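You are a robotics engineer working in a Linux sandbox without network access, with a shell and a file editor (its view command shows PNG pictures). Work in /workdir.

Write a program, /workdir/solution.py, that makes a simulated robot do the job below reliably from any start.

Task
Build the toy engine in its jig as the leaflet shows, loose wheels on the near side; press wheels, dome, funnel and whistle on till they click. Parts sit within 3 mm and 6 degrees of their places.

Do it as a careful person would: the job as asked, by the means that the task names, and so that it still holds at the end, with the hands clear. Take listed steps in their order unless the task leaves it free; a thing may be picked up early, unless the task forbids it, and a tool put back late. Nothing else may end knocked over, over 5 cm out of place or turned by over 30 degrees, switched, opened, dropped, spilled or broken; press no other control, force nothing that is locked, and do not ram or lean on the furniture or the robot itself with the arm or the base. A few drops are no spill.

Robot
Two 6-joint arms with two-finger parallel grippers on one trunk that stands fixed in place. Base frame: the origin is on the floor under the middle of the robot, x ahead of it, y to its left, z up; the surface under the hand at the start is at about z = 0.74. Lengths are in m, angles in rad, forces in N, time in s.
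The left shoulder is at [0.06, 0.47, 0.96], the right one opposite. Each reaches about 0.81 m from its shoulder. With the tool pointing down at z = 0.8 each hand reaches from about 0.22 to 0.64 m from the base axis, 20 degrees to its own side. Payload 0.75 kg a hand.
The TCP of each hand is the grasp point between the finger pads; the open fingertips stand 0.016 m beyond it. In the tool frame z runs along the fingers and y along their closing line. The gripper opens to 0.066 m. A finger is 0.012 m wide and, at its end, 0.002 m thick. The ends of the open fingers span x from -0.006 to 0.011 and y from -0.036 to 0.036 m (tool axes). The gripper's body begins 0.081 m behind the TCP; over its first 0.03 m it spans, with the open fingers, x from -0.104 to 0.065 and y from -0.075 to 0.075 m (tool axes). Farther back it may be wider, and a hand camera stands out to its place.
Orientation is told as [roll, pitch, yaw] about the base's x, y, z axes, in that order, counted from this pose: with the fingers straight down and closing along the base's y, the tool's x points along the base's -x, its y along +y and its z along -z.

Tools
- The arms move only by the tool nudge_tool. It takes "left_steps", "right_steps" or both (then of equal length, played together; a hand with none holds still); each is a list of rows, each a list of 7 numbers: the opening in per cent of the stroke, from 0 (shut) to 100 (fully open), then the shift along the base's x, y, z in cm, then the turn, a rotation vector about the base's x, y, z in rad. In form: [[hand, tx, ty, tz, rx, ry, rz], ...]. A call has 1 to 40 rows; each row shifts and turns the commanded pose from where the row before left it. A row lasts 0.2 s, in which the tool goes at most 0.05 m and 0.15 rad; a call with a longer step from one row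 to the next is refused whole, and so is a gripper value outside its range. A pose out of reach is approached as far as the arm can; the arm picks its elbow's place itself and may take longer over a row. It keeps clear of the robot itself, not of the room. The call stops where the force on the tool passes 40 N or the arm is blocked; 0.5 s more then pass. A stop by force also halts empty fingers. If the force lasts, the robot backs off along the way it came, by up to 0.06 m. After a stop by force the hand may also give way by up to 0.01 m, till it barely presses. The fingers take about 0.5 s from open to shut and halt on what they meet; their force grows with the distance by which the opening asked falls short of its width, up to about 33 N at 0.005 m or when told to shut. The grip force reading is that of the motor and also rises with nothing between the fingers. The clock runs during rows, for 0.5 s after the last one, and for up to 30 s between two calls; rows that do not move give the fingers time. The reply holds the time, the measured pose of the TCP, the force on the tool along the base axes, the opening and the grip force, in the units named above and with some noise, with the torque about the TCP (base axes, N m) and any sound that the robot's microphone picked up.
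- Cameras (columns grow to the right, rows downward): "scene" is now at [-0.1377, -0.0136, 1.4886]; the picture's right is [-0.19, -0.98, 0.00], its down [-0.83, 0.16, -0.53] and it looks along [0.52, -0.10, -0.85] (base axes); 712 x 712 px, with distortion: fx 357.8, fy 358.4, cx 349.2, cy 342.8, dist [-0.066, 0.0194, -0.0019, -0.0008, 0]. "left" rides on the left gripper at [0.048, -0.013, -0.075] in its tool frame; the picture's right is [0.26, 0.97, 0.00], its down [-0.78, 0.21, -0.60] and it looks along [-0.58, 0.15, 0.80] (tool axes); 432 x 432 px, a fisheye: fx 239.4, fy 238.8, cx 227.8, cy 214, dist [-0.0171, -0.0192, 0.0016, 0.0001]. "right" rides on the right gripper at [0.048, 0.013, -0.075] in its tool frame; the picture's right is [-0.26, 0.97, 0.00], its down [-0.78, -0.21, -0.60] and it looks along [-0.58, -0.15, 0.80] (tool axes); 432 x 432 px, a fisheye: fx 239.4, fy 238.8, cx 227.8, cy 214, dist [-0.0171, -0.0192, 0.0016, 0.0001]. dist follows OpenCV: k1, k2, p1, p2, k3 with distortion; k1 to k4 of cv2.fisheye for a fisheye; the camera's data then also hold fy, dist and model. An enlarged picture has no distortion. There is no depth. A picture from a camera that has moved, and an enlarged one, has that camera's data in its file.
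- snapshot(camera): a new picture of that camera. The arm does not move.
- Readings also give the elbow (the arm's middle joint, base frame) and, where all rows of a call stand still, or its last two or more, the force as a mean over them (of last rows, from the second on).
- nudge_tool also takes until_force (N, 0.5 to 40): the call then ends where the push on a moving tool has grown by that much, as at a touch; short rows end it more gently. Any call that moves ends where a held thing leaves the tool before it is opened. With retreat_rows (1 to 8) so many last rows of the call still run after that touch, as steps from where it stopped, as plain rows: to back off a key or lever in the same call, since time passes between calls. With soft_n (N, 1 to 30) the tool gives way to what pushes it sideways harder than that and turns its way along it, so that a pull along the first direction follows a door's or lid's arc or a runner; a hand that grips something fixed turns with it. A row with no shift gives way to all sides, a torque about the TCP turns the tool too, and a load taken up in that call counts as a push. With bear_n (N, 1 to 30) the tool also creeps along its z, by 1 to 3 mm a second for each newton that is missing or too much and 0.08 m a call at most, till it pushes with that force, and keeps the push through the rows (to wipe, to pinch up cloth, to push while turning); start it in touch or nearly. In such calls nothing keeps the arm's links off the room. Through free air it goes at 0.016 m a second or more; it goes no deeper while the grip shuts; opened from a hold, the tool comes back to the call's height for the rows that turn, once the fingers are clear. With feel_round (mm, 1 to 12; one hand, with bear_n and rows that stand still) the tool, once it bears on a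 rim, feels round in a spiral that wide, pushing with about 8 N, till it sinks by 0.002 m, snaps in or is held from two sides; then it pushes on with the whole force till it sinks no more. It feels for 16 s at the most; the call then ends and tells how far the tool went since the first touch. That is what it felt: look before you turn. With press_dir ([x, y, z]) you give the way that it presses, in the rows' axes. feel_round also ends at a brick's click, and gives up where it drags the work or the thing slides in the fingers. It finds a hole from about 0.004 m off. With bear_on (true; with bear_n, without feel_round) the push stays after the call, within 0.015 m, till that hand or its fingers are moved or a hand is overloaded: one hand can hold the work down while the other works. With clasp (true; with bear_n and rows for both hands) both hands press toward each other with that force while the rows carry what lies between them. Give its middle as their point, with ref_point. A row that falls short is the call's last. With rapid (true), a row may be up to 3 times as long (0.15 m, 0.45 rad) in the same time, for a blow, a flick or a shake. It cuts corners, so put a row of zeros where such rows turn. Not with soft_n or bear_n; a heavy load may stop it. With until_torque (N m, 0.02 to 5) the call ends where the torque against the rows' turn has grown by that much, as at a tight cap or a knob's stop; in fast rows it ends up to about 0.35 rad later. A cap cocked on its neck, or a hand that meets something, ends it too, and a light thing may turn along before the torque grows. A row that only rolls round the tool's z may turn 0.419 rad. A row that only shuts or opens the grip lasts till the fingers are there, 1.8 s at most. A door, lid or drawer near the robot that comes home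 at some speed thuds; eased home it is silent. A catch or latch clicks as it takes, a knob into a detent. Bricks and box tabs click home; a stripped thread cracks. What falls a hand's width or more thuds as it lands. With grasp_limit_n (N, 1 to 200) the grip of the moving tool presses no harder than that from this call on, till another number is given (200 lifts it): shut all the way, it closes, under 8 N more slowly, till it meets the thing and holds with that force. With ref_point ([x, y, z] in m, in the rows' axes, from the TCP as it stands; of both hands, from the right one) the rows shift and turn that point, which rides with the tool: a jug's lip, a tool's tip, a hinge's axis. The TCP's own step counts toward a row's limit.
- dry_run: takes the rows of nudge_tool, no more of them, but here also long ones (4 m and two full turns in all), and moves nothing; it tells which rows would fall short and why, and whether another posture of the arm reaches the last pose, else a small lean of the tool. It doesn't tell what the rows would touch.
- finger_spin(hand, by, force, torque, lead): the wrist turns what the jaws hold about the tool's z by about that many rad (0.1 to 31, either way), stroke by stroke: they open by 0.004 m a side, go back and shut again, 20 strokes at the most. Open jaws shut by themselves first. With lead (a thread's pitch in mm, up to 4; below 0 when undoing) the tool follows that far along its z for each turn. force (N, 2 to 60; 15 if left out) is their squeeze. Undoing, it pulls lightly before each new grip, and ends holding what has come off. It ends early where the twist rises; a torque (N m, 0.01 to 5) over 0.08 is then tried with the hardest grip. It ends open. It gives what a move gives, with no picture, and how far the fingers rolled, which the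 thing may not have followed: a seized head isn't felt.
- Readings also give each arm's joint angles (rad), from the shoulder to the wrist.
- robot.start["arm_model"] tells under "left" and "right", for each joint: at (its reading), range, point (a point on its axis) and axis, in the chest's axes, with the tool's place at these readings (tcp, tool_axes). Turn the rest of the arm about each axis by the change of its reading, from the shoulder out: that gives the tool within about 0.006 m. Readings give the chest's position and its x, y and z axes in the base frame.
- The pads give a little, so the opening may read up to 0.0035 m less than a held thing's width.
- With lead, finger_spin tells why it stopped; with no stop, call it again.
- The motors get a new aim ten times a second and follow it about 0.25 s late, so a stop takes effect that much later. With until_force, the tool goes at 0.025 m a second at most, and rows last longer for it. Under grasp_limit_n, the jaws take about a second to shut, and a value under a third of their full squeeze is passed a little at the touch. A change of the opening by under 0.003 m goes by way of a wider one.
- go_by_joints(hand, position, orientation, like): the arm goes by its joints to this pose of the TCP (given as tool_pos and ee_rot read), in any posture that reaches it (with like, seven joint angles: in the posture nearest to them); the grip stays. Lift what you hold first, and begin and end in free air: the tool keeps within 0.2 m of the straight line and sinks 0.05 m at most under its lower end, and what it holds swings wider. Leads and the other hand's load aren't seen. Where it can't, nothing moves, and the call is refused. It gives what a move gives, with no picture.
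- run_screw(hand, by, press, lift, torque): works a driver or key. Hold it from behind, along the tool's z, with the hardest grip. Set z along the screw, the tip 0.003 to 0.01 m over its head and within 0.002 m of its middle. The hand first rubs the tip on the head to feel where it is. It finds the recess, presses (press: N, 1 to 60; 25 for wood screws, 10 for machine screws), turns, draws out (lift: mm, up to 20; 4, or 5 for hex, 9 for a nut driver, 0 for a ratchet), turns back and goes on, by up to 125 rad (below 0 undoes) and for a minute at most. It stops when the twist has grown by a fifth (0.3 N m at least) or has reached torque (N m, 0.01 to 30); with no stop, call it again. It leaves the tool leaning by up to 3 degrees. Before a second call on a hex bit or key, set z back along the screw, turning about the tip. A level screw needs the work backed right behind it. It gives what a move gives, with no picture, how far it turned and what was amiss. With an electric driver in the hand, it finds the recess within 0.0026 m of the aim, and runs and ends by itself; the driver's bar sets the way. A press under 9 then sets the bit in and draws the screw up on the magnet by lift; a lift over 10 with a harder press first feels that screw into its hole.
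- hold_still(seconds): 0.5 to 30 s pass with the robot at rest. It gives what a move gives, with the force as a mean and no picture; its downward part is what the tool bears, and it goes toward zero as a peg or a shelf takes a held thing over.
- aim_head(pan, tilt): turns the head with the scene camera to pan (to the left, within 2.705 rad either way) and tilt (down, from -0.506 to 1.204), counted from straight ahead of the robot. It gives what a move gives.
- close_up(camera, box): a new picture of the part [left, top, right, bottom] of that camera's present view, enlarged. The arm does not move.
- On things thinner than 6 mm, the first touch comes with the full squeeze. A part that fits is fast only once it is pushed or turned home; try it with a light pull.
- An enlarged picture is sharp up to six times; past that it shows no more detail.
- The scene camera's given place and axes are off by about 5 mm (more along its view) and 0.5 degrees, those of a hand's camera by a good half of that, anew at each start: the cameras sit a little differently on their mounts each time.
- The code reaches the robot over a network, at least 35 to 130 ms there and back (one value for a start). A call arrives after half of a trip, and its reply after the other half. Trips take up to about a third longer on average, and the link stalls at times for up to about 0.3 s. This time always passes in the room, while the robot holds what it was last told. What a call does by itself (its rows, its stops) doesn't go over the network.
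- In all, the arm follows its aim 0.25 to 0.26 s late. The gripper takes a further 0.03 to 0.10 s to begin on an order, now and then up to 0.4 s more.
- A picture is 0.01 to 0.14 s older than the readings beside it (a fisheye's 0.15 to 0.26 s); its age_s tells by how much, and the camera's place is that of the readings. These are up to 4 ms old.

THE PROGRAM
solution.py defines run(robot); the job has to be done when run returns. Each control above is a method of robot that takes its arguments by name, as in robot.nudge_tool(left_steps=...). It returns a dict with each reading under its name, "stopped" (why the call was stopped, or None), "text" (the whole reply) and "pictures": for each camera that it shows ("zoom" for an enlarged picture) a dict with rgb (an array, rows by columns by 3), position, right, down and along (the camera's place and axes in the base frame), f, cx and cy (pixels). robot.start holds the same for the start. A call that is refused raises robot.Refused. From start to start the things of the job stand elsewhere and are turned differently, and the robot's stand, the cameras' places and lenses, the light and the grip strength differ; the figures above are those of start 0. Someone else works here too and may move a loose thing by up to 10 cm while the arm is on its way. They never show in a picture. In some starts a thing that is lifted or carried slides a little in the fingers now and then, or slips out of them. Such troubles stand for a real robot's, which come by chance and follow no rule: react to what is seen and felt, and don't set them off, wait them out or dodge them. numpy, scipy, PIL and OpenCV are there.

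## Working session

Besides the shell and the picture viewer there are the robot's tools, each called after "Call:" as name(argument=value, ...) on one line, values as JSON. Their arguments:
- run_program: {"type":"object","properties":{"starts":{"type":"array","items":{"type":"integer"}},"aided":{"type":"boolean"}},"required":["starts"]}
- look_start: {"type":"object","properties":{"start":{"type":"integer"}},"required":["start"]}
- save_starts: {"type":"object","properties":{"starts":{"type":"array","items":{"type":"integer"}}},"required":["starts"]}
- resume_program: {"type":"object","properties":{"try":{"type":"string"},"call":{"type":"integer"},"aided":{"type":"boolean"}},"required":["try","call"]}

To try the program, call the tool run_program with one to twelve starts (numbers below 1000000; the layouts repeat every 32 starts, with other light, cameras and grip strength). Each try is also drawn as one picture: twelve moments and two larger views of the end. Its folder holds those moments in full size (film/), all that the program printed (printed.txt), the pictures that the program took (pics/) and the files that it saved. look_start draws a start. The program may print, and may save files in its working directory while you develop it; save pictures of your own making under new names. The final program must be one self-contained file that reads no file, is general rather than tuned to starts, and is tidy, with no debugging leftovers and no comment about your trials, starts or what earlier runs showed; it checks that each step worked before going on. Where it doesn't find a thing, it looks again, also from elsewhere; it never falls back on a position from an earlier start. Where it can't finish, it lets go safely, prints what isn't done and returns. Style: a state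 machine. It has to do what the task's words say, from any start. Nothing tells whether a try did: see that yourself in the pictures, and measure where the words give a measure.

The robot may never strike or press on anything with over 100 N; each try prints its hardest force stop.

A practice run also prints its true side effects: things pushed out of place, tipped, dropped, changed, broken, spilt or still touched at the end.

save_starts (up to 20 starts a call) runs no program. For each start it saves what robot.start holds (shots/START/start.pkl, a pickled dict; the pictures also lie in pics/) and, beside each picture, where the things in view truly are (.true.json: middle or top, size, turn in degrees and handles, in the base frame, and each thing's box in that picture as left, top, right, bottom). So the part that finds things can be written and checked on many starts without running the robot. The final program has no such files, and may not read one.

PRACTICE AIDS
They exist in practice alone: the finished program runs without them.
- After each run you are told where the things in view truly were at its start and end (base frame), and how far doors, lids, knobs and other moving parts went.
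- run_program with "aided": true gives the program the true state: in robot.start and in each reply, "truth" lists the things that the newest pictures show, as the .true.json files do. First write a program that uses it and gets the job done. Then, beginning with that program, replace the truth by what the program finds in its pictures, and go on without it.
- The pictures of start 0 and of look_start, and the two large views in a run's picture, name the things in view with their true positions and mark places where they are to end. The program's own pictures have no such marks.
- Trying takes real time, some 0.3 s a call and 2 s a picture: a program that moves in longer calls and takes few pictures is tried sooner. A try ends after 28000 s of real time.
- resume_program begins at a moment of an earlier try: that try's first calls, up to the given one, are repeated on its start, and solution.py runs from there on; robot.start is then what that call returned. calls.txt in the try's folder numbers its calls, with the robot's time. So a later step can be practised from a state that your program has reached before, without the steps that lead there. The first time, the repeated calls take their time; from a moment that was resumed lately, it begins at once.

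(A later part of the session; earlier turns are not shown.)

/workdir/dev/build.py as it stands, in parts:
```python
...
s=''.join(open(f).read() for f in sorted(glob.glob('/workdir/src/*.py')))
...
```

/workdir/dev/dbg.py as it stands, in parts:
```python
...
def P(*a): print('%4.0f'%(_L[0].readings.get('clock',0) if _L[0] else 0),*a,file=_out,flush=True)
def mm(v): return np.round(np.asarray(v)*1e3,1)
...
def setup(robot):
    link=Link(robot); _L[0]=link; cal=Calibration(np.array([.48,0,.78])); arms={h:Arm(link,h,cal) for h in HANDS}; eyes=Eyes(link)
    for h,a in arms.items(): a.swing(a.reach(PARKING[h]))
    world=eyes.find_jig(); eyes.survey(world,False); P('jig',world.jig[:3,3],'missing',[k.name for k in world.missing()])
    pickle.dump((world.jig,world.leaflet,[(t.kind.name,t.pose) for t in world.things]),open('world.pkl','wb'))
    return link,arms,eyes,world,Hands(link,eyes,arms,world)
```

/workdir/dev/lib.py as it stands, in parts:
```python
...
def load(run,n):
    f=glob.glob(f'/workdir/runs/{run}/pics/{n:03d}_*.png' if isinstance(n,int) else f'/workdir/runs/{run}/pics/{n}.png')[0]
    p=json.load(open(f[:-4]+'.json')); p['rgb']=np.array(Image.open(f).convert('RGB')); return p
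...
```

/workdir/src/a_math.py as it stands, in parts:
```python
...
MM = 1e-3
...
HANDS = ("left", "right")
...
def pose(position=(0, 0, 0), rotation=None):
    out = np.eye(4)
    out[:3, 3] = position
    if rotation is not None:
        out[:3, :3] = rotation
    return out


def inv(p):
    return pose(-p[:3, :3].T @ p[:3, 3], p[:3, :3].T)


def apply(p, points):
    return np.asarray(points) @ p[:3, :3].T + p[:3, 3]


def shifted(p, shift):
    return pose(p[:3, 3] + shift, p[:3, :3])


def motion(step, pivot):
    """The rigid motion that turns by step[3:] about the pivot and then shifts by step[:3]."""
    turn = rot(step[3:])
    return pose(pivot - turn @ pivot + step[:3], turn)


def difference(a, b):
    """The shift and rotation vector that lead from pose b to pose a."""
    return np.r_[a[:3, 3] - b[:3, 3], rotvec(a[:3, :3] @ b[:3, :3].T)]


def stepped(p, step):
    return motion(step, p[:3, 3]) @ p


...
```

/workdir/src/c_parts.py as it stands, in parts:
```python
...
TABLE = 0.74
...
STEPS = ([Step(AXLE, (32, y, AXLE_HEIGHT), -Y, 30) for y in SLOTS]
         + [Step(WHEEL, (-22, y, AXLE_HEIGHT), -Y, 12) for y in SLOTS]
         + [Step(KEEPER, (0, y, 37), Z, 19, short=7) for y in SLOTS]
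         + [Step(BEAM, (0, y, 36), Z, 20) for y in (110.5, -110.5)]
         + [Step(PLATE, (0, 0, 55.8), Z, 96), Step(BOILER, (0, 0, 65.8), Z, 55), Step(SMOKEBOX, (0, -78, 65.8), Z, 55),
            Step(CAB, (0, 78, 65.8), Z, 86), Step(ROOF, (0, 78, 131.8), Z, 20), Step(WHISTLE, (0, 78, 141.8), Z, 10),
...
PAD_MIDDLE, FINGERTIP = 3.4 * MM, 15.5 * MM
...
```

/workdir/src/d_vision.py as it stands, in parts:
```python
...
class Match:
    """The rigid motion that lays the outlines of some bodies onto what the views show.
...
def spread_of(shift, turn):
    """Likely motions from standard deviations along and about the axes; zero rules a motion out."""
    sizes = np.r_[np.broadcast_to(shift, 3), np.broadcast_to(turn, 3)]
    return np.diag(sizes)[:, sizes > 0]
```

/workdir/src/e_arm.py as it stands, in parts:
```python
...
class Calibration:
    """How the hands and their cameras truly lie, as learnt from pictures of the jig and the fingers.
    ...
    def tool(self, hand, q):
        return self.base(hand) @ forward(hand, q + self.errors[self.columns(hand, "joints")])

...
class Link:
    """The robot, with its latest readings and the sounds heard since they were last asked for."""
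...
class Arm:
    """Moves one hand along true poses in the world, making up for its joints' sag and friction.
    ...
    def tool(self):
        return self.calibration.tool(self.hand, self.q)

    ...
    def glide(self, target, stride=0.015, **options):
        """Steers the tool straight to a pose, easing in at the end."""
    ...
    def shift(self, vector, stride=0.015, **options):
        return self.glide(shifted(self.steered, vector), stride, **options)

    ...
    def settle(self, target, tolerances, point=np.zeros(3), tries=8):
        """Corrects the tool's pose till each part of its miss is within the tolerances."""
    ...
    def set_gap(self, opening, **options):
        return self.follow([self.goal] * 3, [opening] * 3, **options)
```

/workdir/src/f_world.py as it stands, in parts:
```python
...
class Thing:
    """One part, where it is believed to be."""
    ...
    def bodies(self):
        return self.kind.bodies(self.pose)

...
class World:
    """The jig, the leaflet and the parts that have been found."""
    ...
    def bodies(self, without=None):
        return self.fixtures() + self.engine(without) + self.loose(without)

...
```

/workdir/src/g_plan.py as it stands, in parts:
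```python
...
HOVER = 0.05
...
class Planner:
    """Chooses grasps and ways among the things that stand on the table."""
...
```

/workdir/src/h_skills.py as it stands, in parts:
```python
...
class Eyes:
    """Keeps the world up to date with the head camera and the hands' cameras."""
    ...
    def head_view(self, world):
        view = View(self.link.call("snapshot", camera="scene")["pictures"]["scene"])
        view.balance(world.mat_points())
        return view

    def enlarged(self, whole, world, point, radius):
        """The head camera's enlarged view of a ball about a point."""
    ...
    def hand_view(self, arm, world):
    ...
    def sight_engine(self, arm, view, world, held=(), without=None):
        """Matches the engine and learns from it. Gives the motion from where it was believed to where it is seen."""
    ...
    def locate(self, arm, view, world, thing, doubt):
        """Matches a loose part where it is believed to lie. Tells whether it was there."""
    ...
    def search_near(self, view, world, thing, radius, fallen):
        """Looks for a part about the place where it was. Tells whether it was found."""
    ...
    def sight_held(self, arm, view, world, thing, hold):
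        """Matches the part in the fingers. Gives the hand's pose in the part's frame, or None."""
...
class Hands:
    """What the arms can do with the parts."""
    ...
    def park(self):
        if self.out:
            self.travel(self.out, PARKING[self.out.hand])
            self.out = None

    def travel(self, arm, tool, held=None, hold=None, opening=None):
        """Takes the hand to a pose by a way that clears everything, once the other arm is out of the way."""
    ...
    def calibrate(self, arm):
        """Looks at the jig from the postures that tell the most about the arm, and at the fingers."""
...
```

```bash
cd /workdir && cat src/g_plan.py src/h_skills.py dev/dbg.py dev/build.py dev/plan_test.py
```

```text
# ----------------------------------------------------------------------------- planning

PARKING = {hand: pose((0.25, side * 0.55, 1.12), DOWN) for hand, side in zip(HANDS, (1, -1))}
HOVER = 0.05


@functools.cache
def hand_cluster(gap_in_mm):
    return Cluster(finger_bodies(np.eye(4), gap_in_mm * MM) + [Body(PALM, np.eye(4))])


FOREARM_CLUSTER = Cluster([Body(Shape().box((-35, 35), (-35, 35), (-300, 0)), np.eye(4))])


class Grasp:
    """Where the hand is in a part's frame: one of the part's grips, leaning about the closing line."""

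    def __init__(self, grip, lean):
        point, closing, self.width, depth = grip
        along = rot(closing * lean) @ -Z
        turn = np.c_[np.cross(closing, along), closing, along]
        self.tool = pose(point - turn @ (PAD_MIDDLE, 0, FINGERTIP - depth), turn)
        self.opening = min(FULL_GAP, self.width + 11 * MM)
        self.release = min(FULL_GAP, self.width + 5 * MM)


@functools.cache
def grasps_of(kind):
    """The grasps in which only the pads touch the part."""
    part = Cluster(kind.bodies(np.eye(4)))
    grasps = [Grasp(grip, side * lean * DEG) for grip in kind.grips
              for lean in (0, 12, 24, 35, 45, 55, 65, 80, 95, 110, 125, 135, 145, 160, 180) for side in (1, -1)[:1 + (0 < lean < 180)]]
    return [grasp for grasp in grasps if part.clearance(hand_cluster(round(grasp.width / MM) + 8), grasp.tool, 0.01) > 2 * MM]


def strain(q):
    """A cost for postures near the joints' limits or with a stretched elbow; infinite out of reach."""
    room = np.minimum(q - JOINT_RANGE[0], JOINT_RANGE[1] - q) - 0.12
    cost = (np.maximum(0, 1 - room / (0.3, 0.2, 0.65, 0.8, 0.3, 0.6)) ** 2) @ (1, 1, 4, 1, 1, 1)
    return np.where((room > 0).all(-1), cost + 0.05 * np.abs(q[..., 5]), np.inf)


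class Choice:
    """A pose of a part at which an arm can hold it with a grasp."""

    def __init__(self, cost, arm, grasp, place):
        self.cost, self.arm, self.grasp, self.place = cost, arm, grasp, place
        self.tool = place @ grasp.tool


class Planner:
    """Chooses grasps and ways among the things that stand on the table."""

    def __init__(self, world, arms, without=None):
        self.world, self.arms = world, arms
        self.obstacles = Cluster(world.bodies(without))

    def clearance(self, arm, cluster, q, limit):
        """How far the hand and the forearm keep from things, and how high the hand's lowest point is."""
        tool = arm.calibration.tool(arm.hand, q)
        forearm = pose(tool[:3, 3] - tool[:3, 2] * HAND_LENGTH, about_z(q[0]) @ about_y(q[1] + q[2]))
        room = self.obstacles.clearance(cluster, tool, limit)
        if forearm[2, 3] < TABLE + 0.3:
            room = min(room, self.obstacles.clearance(FOREARM_CLUSTER, forearm, limit))
        return room, (cluster.points @ tool[2, :3]).min() + tool[2, 3] - TABLE

    @staticmethod
    def posture_costs(arm, grasp, places, lift):
        tools = places @ grasp.tool
        costs = np.maximum(strain(arm.reach(tools)), 0.5 * strain(arm.reach(pose(lift) @ tools)))
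        lean = np.arccos(np.clip(-tools[..., 2, 2], -1, 1))
        return np.where(lean < 70 * DEG, costs + (lean / 0.8) ** 2, np.inf)

    def choose(self, arm, grasp, places, gap, lift, bound=np.inf):
        """The best of some poses of a part for this grasp, or None."""
        costs, best = self.posture_costs(arm, grasp, places, lift), None
        for k in np.argsort(costs):
            if costs[k] >= bound:
                break
            room, height = self.clearance(arm, hand_cluster(round(gap / MM)), arm.reach(places[k] @ grasp.tool), 0.01)
            cost = costs[k] + 3 * (1 - room / 0.01) ** 3 + max(0, 1 - height / 0.004)
            if room > 0.6 * MM and height > 1.2 * MM and cost < bound:
                best, bound = Choice(cost, arm, grasp, places[k]), cost
        return best

    def pick(self, arm, grasp, kind, place, bound=np.inf):
        return self.choose(arm, grasp, place @ kind.symmetries, grasp.opening, Z * HOVER, bound)

    def fit(self, arm, grasp, step, bound=np.inf):
        places = pose(Z * step.short) @ self.world.jig @ step.place @ step.kind.symmetries
        return self.choose(arm, grasp, places, grasp.release, step.entry * (step.travel + 0.015), bound)

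    def every(self, kind, choose):
        choices = (choose(arm, grasp) for arm in self.arms.values() for grasp in grasps_of(kind))
        return sorted(filter(None, choices), key=lambda choice: choice.cost)

    def spots(self, kind, rest):
        """Poses at which a part can be set down clear of everything else, and what their crowding costs."""
        jig = self.world.jig[:3, 3]
        grid = jig + np.mgrid[-0.19:0.2:0.02, -0.45:0.45:0.025, 0:1].reshape(3, -1).T
        radius = np.linalg.norm(apply(rest, kind.corners)[:, :2], axis=1).max()
        room = np.array([self.obstacles.distance(np.array([point + Z * 0.004, point + Z * 0.11]), radius + 0.07) for point in grid]) - radius
        turns = [pose(rotation=rot(Z * yaw)) @ rest for yaw in np.arange(12) * np.pi / 6]
        turns = turns[:1] if kind.round and rest[2, 2] > 0.9 else turns
        free = np.flatnonzero(room > (-0.05 if kind is PLATE else 0.02))
        return (np.array([pose(grid[k]) @ turn for k in free for turn in turns]),
                np.repeat(2 * (1 - room[free] / 0.07) ** 2, len(turns)))

    def relay(self, kind, picks, onward, rest):
        """A pick and a place to set the part down from which one of the onward grasps can take it."""
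        spots, crowding = self.spots(kind, rest)
        places = spots[:, None] @ kind.symmetries[::len(kind.symmetries) // 16 + 1]

        def bounds(choices):
            return np.array([choice.cost + self.posture_costs(choice.arm, choice.grasp, places, Z * HOVER).min(1) for choice in choices])

        first, second = bounds(picks), bounds(onward) if onward else np.zeros((1, len(spots)))
        part, best, bound = Cluster(kind.bodies(np.eye(4))), None, np.inf
        for k in np.argsort(crowding + first.min(0) + second.min(0))[:60]:
            if crowding[k] + first[:, k].min() + second[:, k].min() >= bound:
                break
            if self.obstacles.clearance(part, spots[k], 0.02) < 0.015:
                continue
            legs = []
            for choices, costs in ((picks, first), (onward, second))[:1 + bool(onward)]:
                tried = [(choices[i], self.pick(choices[i].arm, choices[i].grasp, kind, spots[k])) for i in np.argsort(costs[:, k])[:2]]
                legs.append(min([(end.cost + at.cost, end, at) for end, at in tried if at], key=lambda leg: leg[0], default=(np.inf,)))
            if crowding[k] + sum(leg[0] for leg in legs) < bound:
                bound = crowding[k] + sum(leg[0] for leg in legs)
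                best = (bound, *legs[0][1:])
        return best

    def plan(self, thing, step):
        """The cost, the pick, and either the fit or a place on the table that leads toward it."""
        kind = thing.kind
        picks = self.every(kind, lambda arm, grasp: self.pick(arm, grasp, kind, thing.pose))
        fits = self.every(kind, lambda arm, grasp: self.fit(arm, grasp, step))
        plans = [(pick.cost + fit.cost, pick, fit, True) for pick in picks for fit in fits
                 if pick.arm is fit.arm and pick.grasp is fit.grasp]
        if picks and fits and min([plan[0] for plan in plans], default=np.inf) > picks[0].cost + fits[0].cost + 3:
            relay = self.relay(kind, picks[:8], fits[:6], kind.rests[0])
            plans += [(relay[0] + 2, *relay[1:], False)] if relay else []
        for rest in kind.rests[1:] if picks and fits and not plans else ():
            if abs(rest[2, 2] - thing.pose[2, 2]) > 0.5 and (relay := self.relay(kind, picks[:8], [], rest)):
                plans.append((relay[0] + 10, *relay[1:], False))
        return min(plans, key=lambda plan: plan[0], default=None)

    def raised(self, arm, cluster, q, level):
        """The posture in which the hand's lowest point is up at a level, drawn in as far as the reach needs."""
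        tool = arm.calibration.tool(arm.hand, q)
        lift = Z * max(0, level - self.clearance(arm, cluster, q, 0)[1])
        inward = unit((SHOULDERS[arm.hand] - tool[:3, 3] + tool[:3, 2] * HAND_LENGTH) * (1, 1, 0))
        options = arm.reach(np.array([shifted(tool, lift + inward * pull) for pull in np.arange(0, 0.25, 0.01)]))
        return next((option for option in options if option[2] > min(q[2], 0.55)), q + (0, -2 * lift[2], 0, 0, 0, 0))

    def route(self, arm, cluster, goal, margin=0.02):
        """Postures that lead the hand to the goal over everything in between."""
        ends = [(arm.calibration.tool(arm.hand, q)[:3, 3], self.clearance(arm, cluster, q, margin)[0]) for q in (arm.goal, goal)]

        def shortfall(q):
            place = arm.calibration.tool(arm.hand, q)[:3, 3]
            room, height = self.clearance(arm, cluster, q, margin)
            return min([margin] + [room + 0.2 * norm(place - end) for end, room in ends]) - min(room, height + 0.01) - 2 * MM

        routes = []
        for level in (0.085, 0.13, 0.18, 0.23, 0.29):
            knots = [arm.goal] + [self.raised(arm, cluster, q, level) for q in (arm.goal, goal)] + [goal]
            path = [q for a, b in zip(knots, knots[1:]) for q in np.linspace(a, b, int(norm((b - a) * (5, 5, 4, 2, 2, 1)) / 0.15) + 2)]
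            routes.append((max(map(shortfall, path)), knots[1:]))
            if routes[-1][0] <= 0:
                break
        return min(routes, key=lambda route: route[0])[1]


# ----------------------------------------------------------------------------- seeing

class Trouble(Exception):
    """A step did not work."""


class Eyes:
    """Keeps the world up to date with the head camera and the hands' cameras."""

    def __init__(self, link):
        self.link, self.mats = link, {}

    def head_view(self, world):
        view = View(self.link.call("snapshot", camera="scene")["pictures"]["scene"])
        view.balance(world.mat_points())
        return view

    def enlarged(self, whole, world, point, radius):
        """The head camera's enlarged view of a ball about a point."""
        half = min(whole.focal[0] * radius / norm(point - whole.eye), whole.size.min() / 2)
        u, v = whole.project(point).clip(half, whole.size - half)
        box = [int(u - half), int(v - half), int(u + half), int(v + half)]
        view = View(self.link.call("close_up", camera="scene", box=box)["pictures"]["zoom"])
        view.balance(world.mat_points(), whole.mat)
        return view

    def find_jig(self):
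        """A world with the jig and the leaflet in it, or None."""
        ahead = 0.7 * self.link.readings["head pan, tilt"][0]
        world = World(pose((0.48, ahead, TABLE)))
        whole = self.head_view(world)
        for offset in (0, 0.08, -0.08, 0.18, -0.18):
            world.jig = pose((0.48, ahead + offset, TABLE))
            world.jig = Match([whole], world.engine(), [], world.jig[:3, 3], spread_of((0.05, 0.05, 0), (0, 0, 0.03))).motion @ world.jig
            close = self.enlarged(whole, world, world.jig[:3, 3] + Z * 0.05, 0.19)
            match = Match([close], world.engine(), [], world.jig[:3, 3], spread_of((0.005, 0.005, 0), (0, 0, 0.02)))
            if match.score > 0.6:
                world.jig = match.motion @ world.jig
                break
        else:
            return None
        guesses = [shifted(world.jig, np.array([x, y, 0])) for x in (0.2, 0.3) for y in (-0.07, 0.07)]
        matches = [(Match([whole], [Body(LEAFLET, guess, "white")], world.engine(), guess[:3, 3],
                          spread_of((0.04, 0.04, 0), (0, 0, 0.15))), guess) for guess in guesses]
        match, guess = max(matches, key=lambda pair: pair[0].score)
        world.leaflet = match.motion @ guess
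        return world

    def survey(self, world, fallen):
        """Finds all loose parts anew with the head camera; those that it cannot see there are kept."""
        whole, jig = self.head_view(world), world.jig[:3, 3]
        views = [self.enlarged(whole, world, np.array([x, jig[1] + y, TABLE]), radius)
                 for x, radius in ((0.63, 0.25), (0.36, 0.26)) for y in (0, 0.38, -0.38)]
        known = world.fixtures() + world.engine()
        ground = Ground(views, jig[:2] - (0.245, 0.62), jig[:2] + (0.37, 0.62), known)
        hidden = [thing for thing in world.things if not thing.fitted and ground.hidden(thing)]
        world.things = [thing for thing in world.things if thing.fitted]
        world.things += ground.find(world.missing(), known, fallen)
        for thing in hidden:
            if thing.kind in world.missing() and all(norm(thing.middle - other.middle) > 0.02 for other in world.things):
                world.things.append(thing)

    def hand_view(self, arm, world):
        self.link.call("hold_still", seconds=0.5)
        arm.read()
        view = View(self.link.call("snapshot", camera=arm.hand)["pictures"][arm.hand])
        view.pose = arm.calibration.camera(arm.hand, arm.q)[0]
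        view.balance(world.mat_points(), self.mats.get(arm.hand))
        self.mats[arm.hand] = view.mat
        view.fingers = finger_bodies(arm.tool, arm.gap)
        return view

    @staticmethod
    def camera_spread(arm, shift, turn):
        """The likely motions of the world about the hand's camera."""
        doubt = 2 * arm.calibration.camera_doubt(arm.hand, arm.q) + np.diag(np.repeat([shift, turn], 3) ** 2)
        return np.linalg.cholesky(doubt)

    def sight_engine(self, arm, view, world, held=(), without=None):
        """Matches the engine and learns from it. Gives the motion from where it was believed to where it is seen."""
        hiders = view.fingers + list(held) + world.loose(without)
        match = Match([view], world.engine(without), hiders, view.eye, self.camera_spread(arm, 0.8 * MM, 0.003))
        view.matches = getattr(view, "matches", []) + [match]
        if match.score < 0.55 or match.count < 40:
            return None
        seen = inv(match.motion) @ view.pose
        arm.calibration.add_sighting(arm.hand, arm.q, seen, match.covariance)
        view.pose = arm.calibration.camera(arm.hand, arm.q)[0]
        view.fingers = finger_bodies(arm.tool, arm.gap)
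        return view.pose @ inv(seen)

    def sight_fingers(self, arm, views_and_gaps):
        """Learns the camera's mount from how it sees the fingers."""
        for view, gap in views_and_gaps:
            view.pose = arm.calibration.mount(arm.hand)
            match = Match([view], finger_bodies(np.eye(4), gap), [], view.eye, spread_of(3 * MM, 0.005))
            view.matches = [match]
            if match.score > 0.6:
                arm.calibration.add_mount(arm.hand, inv(match.motion) @ view.pose, match.covariance)

    def locate(self, arm, view, world, thing, doubt):
        """Matches a loose part where it is believed to lie. Tells whether it was there."""
        height = np.sqrt(arm.calibration.camera_doubt(arm.hand, arm.q)[2, 2] + (0.5 * MM) ** 2)
        turn = 0 if thing.kind.round and thing.upright else 10 * doubt
        match = Match([view], thing.bodies, view.fingers + world.bodies(thing), thing.middle,
                      spread_of((doubt, doubt, height), (0, 0, turn)))
        view.matches = getattr(view, "matches", []) + [match]
        if match.score < 0.62 or match.count < 15:
            return False
        thing.pose = match.motion @ thing.pose
        return True

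    def search_near(self, view, world, thing, radius, fallen):
        """Looks for a part about the place where it was. Tells whether it was found."""
        known = view.fingers + world.bodies(thing)
        ground = Ground([view], thing.middle[:2] - radius, thing.middle[:2] + radius, known)
        for other in ground.find([thing.kind], known, fallen):
            thing.pose = other.pose
            return True
        return False

    def sight_held(self, arm, view, world, thing, hold):
        """Matches the part in the fingers. Gives the hand's pose in the part's frame, or None."""
        tool = arm.tool
        for slide, swing in ((1.5 * MM, 0.03), (5 * MM, 0.2)):
            spread = np.kron(np.eye(2), tool[:3, :3]) @ spread_of((slide, 0.7 * MM, slide), (0.02, swing, 0.02))
            place = tool @ inv(hold)
            match = Match([view], thing.kind.bodies(place), view.fingers + world.bodies(thing),
                          apply(tool, (PAD_MIDDLE, 0, FINGERTIP - 3 * MM)), spread)
            view.matches = getattr(view, "matches", []) + [match]
            if match.score > 0.65:
                return inv(match.motion @ place) @ tool
        return None


# ----------------------------------------------------------------------------- handling

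class Hands:
    """What the arms can do with the parts."""

    def __init__(self, link, eyes, arms, world):
        self.link, self.eyes, self.arms, self.world = link, eyes, arms, world
        self.calibrated, self.out = set(), None

    def park(self):
        if self.out:
            self.travel(self.out, PARKING[self.out.hand])
            self.out = None

    def travel(self, arm, tool, held=None, hold=None, opening=None):
        """Takes the hand to a pose by a way that clears everything, once the other arm is out of the way."""
        if self.out is not arm:
            self.park()
            self.out = arm
        bodies = finger_bodies(np.eye(4), max(arm.opening, arm.gap, opening or 0)) + [Body(PALM, np.eye(4))]
        cluster = Cluster(bodies + (held.kind.bodies(inv(hold)) if held else []))
        goal = arm.calibration.joints(arm.hand, tool)
        if not np.isfinite(goal).all():
            raise Trouble("a pose is out of reach")
        route = Planner(self.world, self.arms, held).route(arm, cluster, goal, 0.02 if arm in self.calibrated else 0.045)
        arm.opening = arm.opening if opening is None else opening
        if not arm.swing(*route):
            raise Trouble("the arm was stopped on its way")

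    def calibrate(self, arm):
        """Looks at the jig from the postures that tell the most about the arm, and at the fingers."""
        random, jig = np.random.default_rng(0), self.world.jig[:3, 3]
        planner, postures = Planner(self.world, self.arms), []
        toward = unit((SHOULDERS[arm.hand] - jig) * (1, 1, 0))
        for _ in range(3000):
            place = jig + toward * random.uniform(0, 0.3) + random.uniform((-0.1, -0.1, 0.12), (0.1, 0.1, 0.26))
            tool = pose(place, rot(np.r_[random.normal(0, 0.45, 2), 0]) @ rot(Z * random.uniform(-np.pi, np.pi)) @ DOWN)
            camera, q = tool @ CAMERA_MOUNTS[arm.hand], arm.reach(tool)
            if strain(q) < 2 and camera[:3, 2] @ unit(jig + Z * 0.04 - camera[:3, 3]) > 0.88 and len(postures) < 150:
                room, height = planner.clearance(arm, hand_cluster(66), q, 0.05)
                postures += [(q, tool, norm(jig - camera[:3, 3]))] if room >= 0.05 and height > 0.11 else []

        def worth(posture):
            noise = np.repeat([posture[2] ** 2 * 0.01, posture[2] * 0.008], 3) ** 2
            return np.linalg.slogdet(arm.calibration.camera_doubt(arm.hand, posture[0]) / noise + np.eye(6))[1]

        seen, fingers = 0, []
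        for gap in [FULL_GAP, 0.02, 0.04] * 4:
            if seen < 7 and postures:
                self.travel(arm, postures.pop(max(range(len(postures)), key=lambda k: worth(postures[k])))[1], opening=gap)
                view = self.eyes.hand_view(arm, self.world)
                seen += self.eyes.sight_engine(arm, view, self.world) is not None
                self.eyes.sight_fingers(arm, [(view, arm.gap)])
        if seen < 4:
            raise Trouble(f"the {arm.hand} hand's camera does not find the jig")
        self.calibrated.add(arm)


import pickle,time,sys,traceback
from PIL import Image
np.set_printoptions(precision=2,suppress=True,linewidth=200)
_out=open('o.txt','w'); _t0=time.time(); _n=[0]; _L=[None]
def P(*a): print('%4.0f'%(_L[0].readings.get('clock',0) if _L[0] else 0),*a,file=_out,flush=True)
def mm(v): return np.round(np.asarray(v)*1e3,1)
_vi=View.__init__
def _view(self,p): _vi(self,p); self.rgb=np.asarray(p['rgb']); self.picture=p
View.__init__=_view
_mi=Match.__init__
def _match(self,views,bodies,hiders,pivot,spread):
    _mi(self,views,bodies,hiders,pivot,spread); v=views[0]
    if v.fisheye:
        o=Outline(v,bodies,hiders,self.motion); v.drawn=getattr(v,'drawn',[])+[(v.project(apply(self.motion,o.points)),o.rim,self.score)]
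        im=cv2.resize(v.rgb,None,fx=1.5,fy=1.5,interpolation=cv2.INTER_CUBIC)
        for k,(uv,rim,sc) in enumerate(v.drawn):
            col=[(0,255,0),(255,0,255),(0,255,255),(255,255,0)][k%4]
            for u,w in uv: cv2.circle(im,(int(((u+.5)*1.5-.5)*16),int(((w+.5)*1.5-.5)*16)),11,col,-1,cv2.LINE_AA,4)
            cv2.putText(im,'%.2f'%sc,(5,60+20*k),0,.6,col,2)
        Image.fromarray(im).save('v%03d.jpg'%v.number,quality=90)
Match.__init__=_match
_hv=Eyes.hand_view
def _hand_view(self,arm,world):
    v=_hv(self,arm,world); _n[0]+=1; v.number=_n[0]
    pickle.dump(dict(picture=v.picture,pose=v.pose,mat=v.mat,tool=arm.tool,gap=arm.gap,hand=arm.hand,jig=world.jig,leaflet=world.leaflet,things=[(t.kind.name,t.pose,t.fitted) for t in world.things]),open('v%03d.pkl'%v.number,'wb'))
    return v
Eyes.hand_view=_hand_view
def setup(robot):
    link=Link(robot); _L[0]=link; cal=Calibration(np.array([.48,0,.78])); arms={h:Arm(link,h,cal) for h in HANDS}; eyes=Eyes(link)
    for h,a in arms.items(): a.swing(a.reach(PARKING[h]))
    world=eyes.find_jig(); eyes.survey(world,False); P('jig',world.jig[:3,3],'missing',[k.name for k in world.missing()])
    pickle.dump((world.jig,world.leaflet,[(t.kind.name,t.pose) for t in world.things]),open('world.pkl','wb'))
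    return link,arms,eyes,world,Hands(link,eyes,arms,world)
import sys,glob
s=''.join(open(f).read() for f in sorted(glob.glob('/workdir/src/*.py')))
for f in sys.argv[1:]: s+='\n'+open('/workdir/dev/'+f).read()
open('/workdir/solution.py','w').write(s.rstrip('\n')+'\n')
compile(s,'solution.py','exec'); print(len(s.splitlines()),'lines')
exec(open('/workdir/dev/lib.py').read())
S,W=pickle.load(open('/workdir/tmp/col.pkl','rb'))
class FL:
    readings={}
def fake_arms(jig):
    cal=Calibration(jig[:3,3]); arms={}
    for h in HANDS:
        a=Arm.__new__(Arm); a.hand=h; a.calibration=cal; a.q=a.goal=a.reach(PARKING[h]); arms[h]=a
    return arms
def lean(c): return round(np.degrees(np.arccos(-c.tool[2,2])))
def why(w,arms,t,step):
    P=Planner(w,arms,t); k=t.kind
    picks=P.every(k,lambda a,g:P.pick(a,g,k,t.pose)); fits=P.every(k,lambda a,g:P.fit(a,g,step))
    def raw(places,lift,gap):
        r=[]
        for a in arms.values():
            for g in grasps_of(k):
                c=P.posture_costs(a,g,places,lift)
                for i in np.flatnonzero(np.isfinite(c))[:6]: r.append(P.clearance(a,hand_cluster(round(getattr(g,gap)/MM)),a.reach(places[i]@g.tool),.01))
        return (len(r),np.round(np.array(max(r,key=min))*1e3,1).tolist()) if r else 0
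    return f'[at {t.middle[:2]} picks {len(picks)} {raw(t.pose@k.symmetries,Z*HOVER,"opening") if not picks else ""} fits {len(fits)} {raw(pose(Z*step.short)@w.jig@step.place@k.symmetries,step.entry*(step.travel+.015),"release") if not fits else ""}]'
if __name__=='__main__':
  print({k.name:len(grasps_of(k)) for k in KINDS})
  for st in map(int,sys.argv[1:]):
    w=World(W[st][0]); w.leaflet=W[st][1]; w.things=[Thing(kind_of(n),p) for n,p in W[st][2]]; arms=fake_arms(w.jig); t0=time.time(); out=[]
    for step in STEPS:
        for n in range(4):
            c=[t for t in w.things if t.kind is step.kind and not t.fitted]
            if not c: out.append(step.kind.name+' none'); break
            t=c[0]; p=Planner(w,arms,t).plan(t,step)
            if p is None: out.append(f'{step.kind.name} NOPLAN '+why(w,arms,t,step)); t.fitted=True; t.pose=w.jig@step.place; break
            out.append(f'{step.kind.name[:4]} {p[1].arm.hand[0]}{lean(p[1])}>{lean(p[2])} {p[1].cost:.1f}+{p[2].cost:.1f}'+('' if p[3] else ' RELAY'))
            if p[3]: t.fitted=True; t.pose=w.jig@step.place; break
            t.pose=p[2].place
    print(st,'%.0fs'%(time.time()-t0),'\n   '.join(o for o in out if 'NOPLAN' in o) if os.environ.get('Q') else '; '.join(out))
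```

```bash
cd /workdir && cat dev/lib.py dev/mont.py dev/e8.py; ls shots/2 shots/2/pics; ls runs/012_start1 | head -30; cat shots/2/pics/000_scene.true.json | head -c 1500
```

```text
import os; os.environ['OMP_NUM_THREADS']='1'; os.environ['OPENBLAS_NUM_THREADS']='1'
import glob,json,pickle,time,sys
from PIL import Image
for _f in sorted(glob.glob('/workdir/src/*.py')): exec(compile(open(_f).read(),_f,'exec'))
np.set_printoptions(precision=2,suppress=True,linewidth=170)
def load(run,n):
    f=glob.glob(f'/workdir/runs/{run}/pics/{n:03d}_*.png' if isinstance(n,int) else f'/workdir/runs/{run}/pics/{n}.png')[0]
    p=json.load(open(f[:-4]+'.json')); p['rgb']=np.array(Image.open(f).convert('RGB')); return p
def names_of(run): return [f.split('/')[-1][:-4] for f in sorted(glob.glob(f'/workdir/runs/{run}/pics/*.png'))]
def tile(ims,cols,out='/workdir/tmp/m.png'):
    while len(ims)%cols: ims=ims+[ims[0]*0]
    Image.fromarray(np.vstack([np.hstack(ims[i:i+cols]) for i in range(0,len(ims),cols)])).save(out)
def dots(im,uv,col,s=1,r=12):
    for u,w in uv: cv2.circle(im,(int(((u+.5)*s-.5)*16),int(((w+.5)*s-.5)*16)),r,col,-1,cv2.LINE_AA,4)
KINDS=list(dict.fromkeys(s.kind for s in STEPS))
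def kind_of(name): return next((k for k in KINDS[::-1] if name.endswith(k.name)),None)
def truth(st):
    d={}
    for f in sorted(glob.glob(f'/workdir/shots/{st}/pics/*.true.json')):
        for t in json.load(open(f))['things']: d[t['name'],tuple(t['centre'])]=t
    return list(d.values())
def overlay(v,rgb,bodies,s=1,hiders=(),im=None,col=(0,255,0)):
    if im is None: im=cv2.resize(rgb,None,fx=s,fy=s,interpolation=cv2.INTER_CUBIC)
    o=Outline(v,bodies,list(hiders),np.eye(4),spacing=4/s); dots(im,v.project(o.points),col,s,11); return im
import sys,glob
from PIL import Image, ImageDraw
def mont(files,cols,size,out='/workdir/tmp/m.png'):
    rows=(len(files)+cols-1)//cols
    W=Image.new('RGB',(cols*size,rows*size))
    for i,f in enumerate(files):
        im=Image.open(f).convert('RGB'); s=size/max(im.size); im=im.resize((int(im.size[0]*s),int(im.size[1]*s)),Image.LANCZOS)
        ImageDraw.Draw(im).text((3,3),f.split('/')[-1][:-4],fill=(255,0,255))
        W.paste(im,((i%cols)*size,(i//cols)*size))
    W.save(out)
if __name__=='__main__':
    cols,size,d=int(sys.argv[1]),int(sys.argv[2]),sys.argv[3]
    fs=[]
    for a in sys.argv[4:]:
        if a.isdigit(): fs+=sorted(glob.glob(f'{d}/pics/{int(a):03d}_*.png'))
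        else: fs+=sorted(glob.glob(f'{d}/{a}'))
    mont(fs,cols,size)
def run(robot):
    link,arms,eyes,world,H=setup(robot)
    a=arms['left' if world.jig[1,3]>0 else 'right']; H.calibrate(a); cal=a.calibration
    for h,q,seen,tr in cal.sightings: P('res',mm(difference(seen,cal.camera(h,q)[0])),'sd',mm(np.sqrt(np.diag(np.linalg.inv(tr)))))
    for h,seen,tr in cal.mounts: P('mount',mm(difference(seen,CAMERA_MOUNTS[h])),'sd',mm(np.sqrt(np.diag(np.linalg.inv(tr)))))
    P(mm(cal.errors[:6]),mm(cal.errors[cal.columns(a.hand,'joints')]),mm(cal.errors[cal.columns(a.hand,'mount')]))
shots/2:
pics
start.pkl

shots/2/pics:
000_left.json
000_left.png
000_left.true.json
000_right.json
000_right.png
000_right.true.json
000_scene.json
000_scene.png
000_scene.true.json
calls.txt
film
film.png
o.txt
pics
printed.txt
solution.py
v001.jpg
v001.pkl
v002.jpg
v002.pkl
v003.jpg
v003.pkl
v004.jpg
v004.pkl
v005.jpg
v005.pkl
v006.jpg
v006.pkl
v007.jpg
v007.pkl
world.pkl
{"time_s": 0.0, "things": [{"name": "wheeled axle", "centre": [0.457, 0.4, 0.773], "size": [0.044, 0.044, 0.066], "yaw": 84.0, "tilt": 0, "foot_top_z": [0.74, 0.806], "box": [202, 341, 218, 361]}, {"name": "walnut keeper", "centre": [0.491, 0.021, 0.749], "size": [0.015, 0.04, 0.019], "yaw": -24.0, "tilt": 0, "foot_top_z": [0.74, 0.759], "box": [333, 339, 347, 349]}, {"name": "wheeled axle", "centre": [0.237, 0.131, 0.773], "size": [0.044, 0.044, 0.066], "yaw": 111.0, "tilt": 0, "foot_top_z": [0.74, 0.806], "box": [286, 411, 304, 432]}, {"name": "walnut keeper", "centre": [0.35, 0.175, 0.749], "size": [0.015, 0.04, 0.019], "yaw": 2.0, "tilt": 0, "foot_top_z": [0.74, 0.759], "box": [274, 381, 290, 389]}, {"name": "wheeled axle", "centre": [0.608, 0.422, 0.773], "size": [0.044, 0.044, 0.066], "yaw": 151.0, "tilt": 0, "foot_top_z":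 [0.74, 0.806], "box": [208, 304, 223, 323]}, {"name": "walnut keeper", "centre": [0.245, 0.276, 0.749], "size": [0.015, 0.04, 0.019], "yaw": -30.0, "tilt": 0, "foot_top_z": [0.74, 0.759], "box": [229, 414, 245, 429]}, {"name": "yellow buffer beam", "centre": [0.511, 0.128, 0.75], "size": [0.016, 0.058, 0.02], "yaw": -133.0, "tilt": 0, "foot_top_z": [0.74, 0.76], "box": [295, 331, 313, 345]}, {"name": "yellow buffer beam", "centre": [0.439, 0.504, 0.75], "size": [0.016, 0.058, 0.02], "yaw": -76.0, "tilt": 0, "foot_top_z": [0.74, 0.76], "box": [168, 349, 178, 369]}, {"name": "walnut footplate", "centre": [0.35, -0.026, 0.745], "size": [0.24, 0.058, 0.01
```

View /workdir/shots/2/pics/000_scene.png

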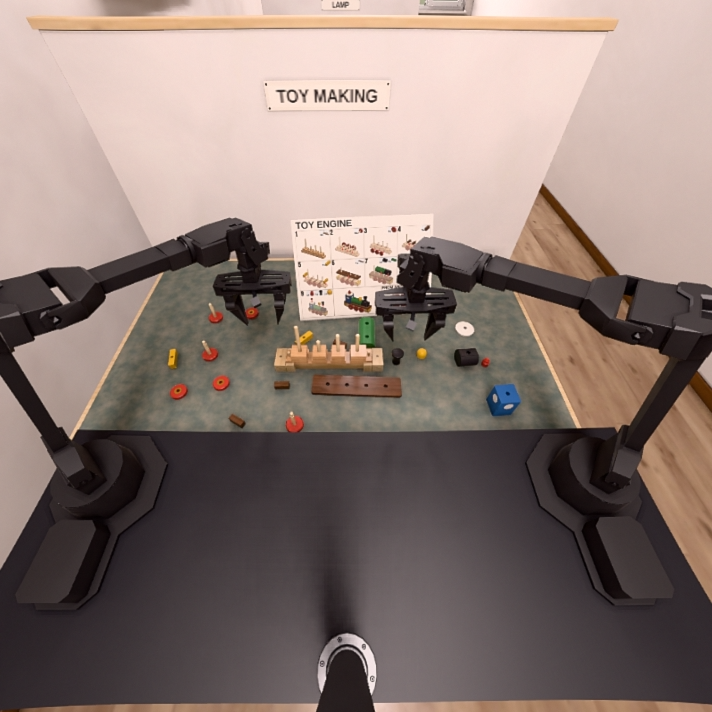

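```bash
cd /workdir && ls runs/ tmp | head -100; python3 - <<'E'
import pickle,numpy as np
np.set_printoptions(precision=3,suppress=True)
S,W=pickle.load(open('tmp/col.pkl','rb'))
for st in (2,5):
    print(st,W[st][0][:3,3],W[st][1][:3,3])
    for n,p in W[st][2]: print('  ',n,p[:3,3])
E
```

```text
runs/:
002_start0
003_start1
004_start0
005_start0
006_start0
006_start1
006_start10
006_start2
006_start5
006_start8
007_start0
007_start1
008_start0
009_start0
010_start0
011_start0
011_start1
012_start1
012_start3
012_start4
012_start6
012_start7
012_start9

tmp:
Ts.pkl
col.pkl
colc.pkl
fing.pkl
fing3.pkl
jigfits.pkl
jigpos.py
m.png
m1.png
t.py
2 [0.433 0.052 0.74 ] [ 0.617 -0.058  0.74 ]
   boiler [ 0.519 -0.056  0.74 ]
   cab [ 0.286 -0.394  0.74 ]
   footplate [ 0.351 -0.023  0.74 ]
   buffer beam [0.441 0.505 0.74 ]
   roof [ 0.558 -0.365  0.74 ]
   axle [0.459 0.401 0.74 ]
   axle [0.61  0.423 0.74 ]
   buffer beam [0.513 0.13  0.74 ]
   wheel [0.333 0.455 0.74 ]
   wheel [0.361 0.345 0.74 ]
   wheel [0.627 0.31  0.74 ]
   smokebox [ 0.433 -0.336  0.74 ]
   dome [ 0.458 -0.214  0.74 ]
   axle [0.239 0.132 0.74 ]
   whistle [ 0.422 -0.393  0.74 ]
   funnel [ 0.434 -0.139  0.74 ]
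   keeper [0.493 0.022 0.74 ]
   keeper [0.352 0.176 0.74 ]
   keeper [0.247 0.277 0.74 ]
5 [0.423 0.063 0.743] [0.665 0.172 0.743]
   cab [ 0.422 -0.32   0.74 ]
   boiler [ 0.572 -0.092  0.74 ]
   footplate [0.334 0.084 0.74 ]
   roof [0.558 0.09  0.74 ]
   buffer beam [0.589 0.294 0.74 ]
   axle [0.274 0.429 0.74 ]
   buffer beam [0.25  0.108 0.74 ]
   axle [0.492 0.196 0.74 ]
   wheel [0.253 0.512 0.74 ]
   wheel [0.392 0.376 0.74 ]
   wheel [0.417 0.294 0.74 ]
   dome [ 0.244 -0.346  0.74 ]
   smokebox [ 0.307 -0.24   0.74 ]
   axle [0.228 0.317 0.74 ]
   whistle [ 0.43 -0.23  0.74]
   funnel [ 0.385 -0.146  0.74 ]
   keeper [0.241 0.176 0.74 ]
   keeper [0.59  0.209 0.74 ]
   keeper [0.341 0.305 0.74 ]
```

```bash
cd /workdir && head -30 runs/012_start1/calls.txt | cut -c1-200; cat runs/012_start1/printed.txt | head -20; ls runs/002_start0/pics runs/003_start1/pics | head -80
```

```text
1 4.7 s nudge_tool
2 8.5 s nudge_tool
3 8.6 s snapshot
4 8.9 s close_up
5 9.6 s snapshot
6 9.7 s close_up
7 9.9 s close_up
8 10.0 s close_up
9 10.2 s close_up
10 10.3 s close_up
11 10.5 s close_up
12 30.4 s nudge_tool
13 31.5 s hold_still
14 31.6 s snapshot
15 37.5 s nudge_tool
16 38.6 s hold_still
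17 38.7 s snapshot
18 45.2 s nudge_tool
19 46.4 s hold_still
20 46.5 s snapshot
21 53.3 s nudge_tool
22 54.4 s hold_still
23 54.5 s snapshot
24 63.7 s nudge_tool
25 64.8 s hold_still
26 65.0 s snapshot
27 71.5 s nudge_tool
28 72.6 s hold_still
29 72.7 s snapshot
30 81.9 s nudge_tool
runs/002_start0/pics:
000_left.json
000_left.png
000_right.json
000_right.png
000_scene.json
000_scene.png
002_scene.json
002_scene.png
003_zoom.json
003_zoom.png
004_zoom.json
004_zoom.png
005_zoom.json
005_zoom.png
006_zoom.json
006_zoom.png
007_zoom.json
007_zoom.png
008_zoom.json
008_zoom.png

runs/003_start1/pics:
000_left.json
000_left.png
000_right.json
000_right.png
000_scene.json
000_scene.png
```

```bash
cd /workdir && cat >> dev/dbg.py <<'E'
_calls=[0]; _lc=Link.call
def _call(self,control,**a):
    r=_lc(self,control,**a); _calls[0]+=1
    extra=[l for l in r['text'].splitlines() if not l.startswith(('clock','left_','right_','chest','head'))]
    if control not in ('snapshot','close_up') and extra and not (len(extra)==1 and len(extra[0])<25): P('#%d'%_calls[0],control,' | '.join(extra)[:260])
    return r
Link.call=_call
def save(H,tag,**more):
    w=H.world; c=H.arms['left'].calibration
    d=dict(calls=_calls[0],n=_n[0],jig=w.jig,leaflet=w.leaflet,things=[dict(vars(t),kind=t.kind.name) for t in w.things],cal=vars(c),mats=H.eyes.mats,readings={k:v for k,v in H.link.readings.items() if k not in('pictures','truth')},
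        arms={h:{k:v for k,v in vars(a).items() if k not in('link','calibration')} for h,a in H.arms.items()},calibrated=[a.hand for a in H.calibrated],out=H.out and H.out.hand,more=more)
    pickle.dump(d,open('s_%s.pkl'%tag,'wb')); P('SAVED',tag,'call',_calls[0])
def restore(robot,path):
    d=pickle.load(open(path,'rb')); _calls[0]=d['calls']; _n[0]=d['n']
    link=Link.__new__(Link); link.robot=robot; link.sounds=[]; link.readings=dict(d['readings']); link.readings.update(robot.start); _L[0]=link
    cal=Calibration(d['cal']['pivot']); vars(cal).update(d['cal']); arms={h:Arm(link,h,cal) for h in HANDS}
    for h,a in arms.items(): vars(a).update(d['arms'][h])
    eyes=Eyes(link); eyes.mats=d['mats']; w=World(d['jig']); w.leaflet=d['leaflet']; kinds={s.kind.name:s.kind for s in STEPS}
    for t in d['things']:
        n=Thing(kinds[t['kind']],t['pose']); vars(n).update(t,kind=n.kind); w.things.append(n)
    H=Hands(link,eyes,arms,w); H.calibrated={arms[h] for h in d['calibrated']}; H.out=arms.get(d['out'])
    return link,arms,eyes,w,H,d['more']
def zoom(H,point,radius=.09):
    whole=H.eyes.head_view(H.world); return H.eyes.enlarged(whole,H.world,point,radius)
E
cat > dev/sk.py <<'E'
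def tol(x,y,z,a): return np.array([x*MM,y*MM,z*MM,a,a,a])
def pick(H,thing,choice):
    arm,grasp,world,eyes=choice.arm,choice.grasp,H.world,H.eyes
    turn=inv(thing.pose)@choice.place
    H.travel(arm,shifted(choice.tool,Z*HOVER),opening=grasp.opening)
    for height,doubt in ((0.02,3*MM),(0,1*MM)):
        view=eyes.hand_view(arm,world); old=thing.pose
        ok=eyes.locate(arm,view,world,thing,doubt)
        P('locate v%d'%view.number,ok,'%.2f'%view.matches[-1].score,mm(difference(thing.pose,old)),'z',mm(thing.pose[2,3]-TABLE))
        if not ok and height:
            ok=eyes.search_near(view,world,thing,.13,False); P('search',ok,mm(difference(thing.pose,old)))
            return None
        target=thing.pose@turn@grasp.tool
        arm.glide(shifted(target,Z*(height or .004)))
    arm.settle(shifted(target,Z*.004),tol(1.2,1.2,3,.03))
    ok=arm.settle(target,tol(1,1,.8,.03),np.array([PAD_MIDDLE,0,FINGERTIP]))
    P('at grasp',ok,mm(arm.miss(target,np.zeros(3))))
    arm.set_gap(0); arm.set_gap(0)
    P('closed gap',mm(arm.gap),'miss',mm(arm.miss(target,np.zeros(3))),H.link.readings[arm.hand+'_gripper_force'])
    hold=inv(thing.pose@turn)@arm.tool
    d=difference(hold,grasp.tool); c=grasp.tool[:3,1]
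    hold=stepped(grasp.tool,np.r_[d[:3]-c*(d[:3]@c),c*(d[3:]@c)])
    arm.shift(Z*0.04); P('lifted gap',mm(arm.gap))
    return hold
def above(H,thing,step,choice,hold,gap=.012):
    arm,world,eyes=choice.arm,H.world,H.eyes
    seat=pose(-Z*step.short)@choice.place
    H.travel(arm,pose(step.entry*(step.travel+gap))@seat@hold,thing,hold)
    return look(H,arm,thing,seat,hold)
def look(H,arm,thing,seat,hold):
    world,eyes=H.world,H.eyes
    view=eyes.hand_view(arm,world)
    new=eyes.sight_held(arm,view,world,thing,hold)
    P('held v%d'%view.number,new is not None,'%.2f'%view.matches[-1].score,mm(difference(inv(new),inv(hold))) if new is not None else '','gap',mm(arm.gap))
    hold=hold if new is None else new
    fix=eyes.sight_engine(arm,view,world,thing.kind.bodies(arm.tool@inv(hold)),thing)
    P('engine',fix is not None,'%.2f'%view.matches[-1].score,view.matches[-1].count,mm(difference(fix@seat,seat)) if fix is not None else '')
    return (seat if fix is None else fix@seat),hold
def advance(H,arm,seat,hold,entry,point,start,end,stride,limit=4*MM):
    """point in the part's frame"""
    p=apply(inv(hold),point); h=start
    while True:
        h-=stride
        miss=arm.miss(seat@hold,p); lat=miss[:3]-entry*(miss[:3]@entry)
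        arm.shift(-entry*stride+lat*.5)
        miss=arm.miss(seat@hold,p); left=-miss[:3]@entry; lag=(apply(arm.tool,p)-apply(arm.steered,p))@entry
        P(' adv left',mm(left),'lag',mm(lag),'miss',mm(miss),'F',H.link.readings[arm.hand+'_force'],'gap',mm(arm.gap))
        if lag>limit or left<end: return left
E
cat > dev/e9.py <<'E'
def run(robot):
    link,arms,eyes,world,H=setup(robot)
    a=arms['left']; H.calibrate(a); save(H,'cal')
    for k,step in enumerate(STEPS[:3]):
        for n in range(3):
            plans=[(Planner(world,{'left':a},t).plan(t,step),t) for t in world.things if t.kind is step.kind and not t.fitted]
            plan,thing=min([p for p in plans if p[0] and p[0][3]],key=lambda p:p[0][0])
            P('PLAN',k,plan[0],thing.pose[:3,3],'tool z',plan[1].tool[:3,2],plan[2].tool[:3,2],'x',plan[2].tool[:3,0])
            hold=pick(H,thing,plan[1])
            if hold is not None: break
        seat,hold=above(H,thing,step,plan[2],hold,.004)
        p=np.array([0,0,.032])
        a.settle(pose(Z*.026)@seat@hold,tol(1,.7,3,.015),apply(inv(hold),p))
        advance(H,a,seat,hold,Z,p,.026,.008,.006)
        seat,hold=look(H,a,thing,pose(-Z*step.short)@plan[2].place,hold)
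        a.settle(pose(Z*.008)@seat@hold,tol(.6,.6,2,.012),apply(inv(hold),p))
        advance(H,a,seat,hold,Z,p,.008,-.003,.003,3*MM)
        look(H,a,thing,seat,hold)
        a.glide(shifted(a.tool,-Z*0.0005))
        a.set_gap(plan[2].grasp.release+.006)
        thing.pose,thing.fitted=world.jig@step.place,True
        a.shift(-a.tool[:3,2]*.02)
        view=eyes.hand_view(a,world); eyes.sight_engine(a,view,world,(),thing)
        m=Match([view],thing.bodies,view.fingers+world.bodies(thing),thing.middle,spread_of((3*MM,1*MM,2*MM),(0,.05,.03)))
        P('placed v%d'%view.number,'%.2f'%m.score,mm(difference(m.motion@thing.pose,thing.pose)))
        a.shift(Z*.04); save(H,'axle%d'%k)
    H.park(); zoom(H,world.jig[:3,3],.15)
E
python3 dev/build.py dbg.py sk.py e9.py
```

```text
1593 lines
```

Call:
run_program(starts=[5], aided=true)

```text
start 5: the program ran to its end; ended at 235 s after 166 calls; force stops 0; side effects: none; picture: runs/013_start5/film.png
truly, at the start (base frame, m): wheeled axle middle [0.278, 0.414, 0.773], turned -28.0 degrees; walnut keeper middle [0.596, 0.196, 0.749], turned 84.0 degrees; wheeled axle middle [0.232, 0.303, 0.773], turned -97.0 degrees; walnut keeper middle [0.347, 0.292, 0.749], turned 25.0 degrees; wheeled axle middle [0.498, 0.184, 0.773], turned 42.0 degrees; walnut keeper middle [0.247, 0.163, 0.749], turned -153.0 degrees; yellow buffer beam middle [0.595, 0.28, 0.75], turned 6.0 degrees; yellow buffer beam middle [0.255, 0.096, 0.75], turned -30.0 degrees; walnut footplate middle [0.34, 0.071, 0.745], turned -83.0 degrees; green boiler middle [0.58, -0.105, 0.762], turned -90.0 degrees; black smokebox middle [0.313, -0.252, 0.762], turned -66.0 degrees; blue cab middle [0.429, -0.333, 0.773],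 turned -97.0 degrees; white cab roof middle [0.565, 0.077, 0.745], turned 39.0 degrees; loose red wheel middle [0.422, 0.281, 0.746], turned -44.0 degrees; loose red wheel middle [0.397, 0.362, 0.746], turned 59.0 degrees; loose red wheel middle [0.257, 0.495, 0.746], turned 179.0 degrees
truly, at the end (base frame, m): wheeled axle middle [0.491, 0.097, 0.773], turned -32.0 degrees; walnut keeper middle [0.596, 0.196, 0.749], turned 84.0 degrees; wheeled axle middle [0.514, 0.041, 0.773], turned -39.0 degrees; walnut keeper middle [0.347, 0.292, 0.749], turned 25.0 degrees; wheeled axle middle [0.498, -0.004, 0.773], turned 27.0 degrees; walnut keeper middle [0.247, 0.163, 0.749], turned -153.0 degrees; yellow buffer beam middle [0.595, 0.28, 0.75], turned 6.0 degrees; yellow buffer beam middle [0.255, 0.096, 0.75], turned -30.0 degrees; walnut footplate middle [0.34, 0.071, 0.745], turned -83.0 degrees; green boiler middle [0.58, -0.105, 0.762], turned -90.0 degrees; black smokebox middle [0.313, -0.252, 0.762], turned -66.0 degrees; blue cab middle [0.429, -0.333, 0.773], turned -97.0 degrees; white cab roof middle [0.565, 0.077, 0.745], turned 39.0 degrees; loose red wheel middle [0.422, 0.281, 0.746], turned -44.0 degrees; loose red wheel middle [0.397, 0.362, 0.746], turned 59.0 degrees; loose red wheel middle [0.257, 0.495, 0.746], turned 179.0 degrees
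```

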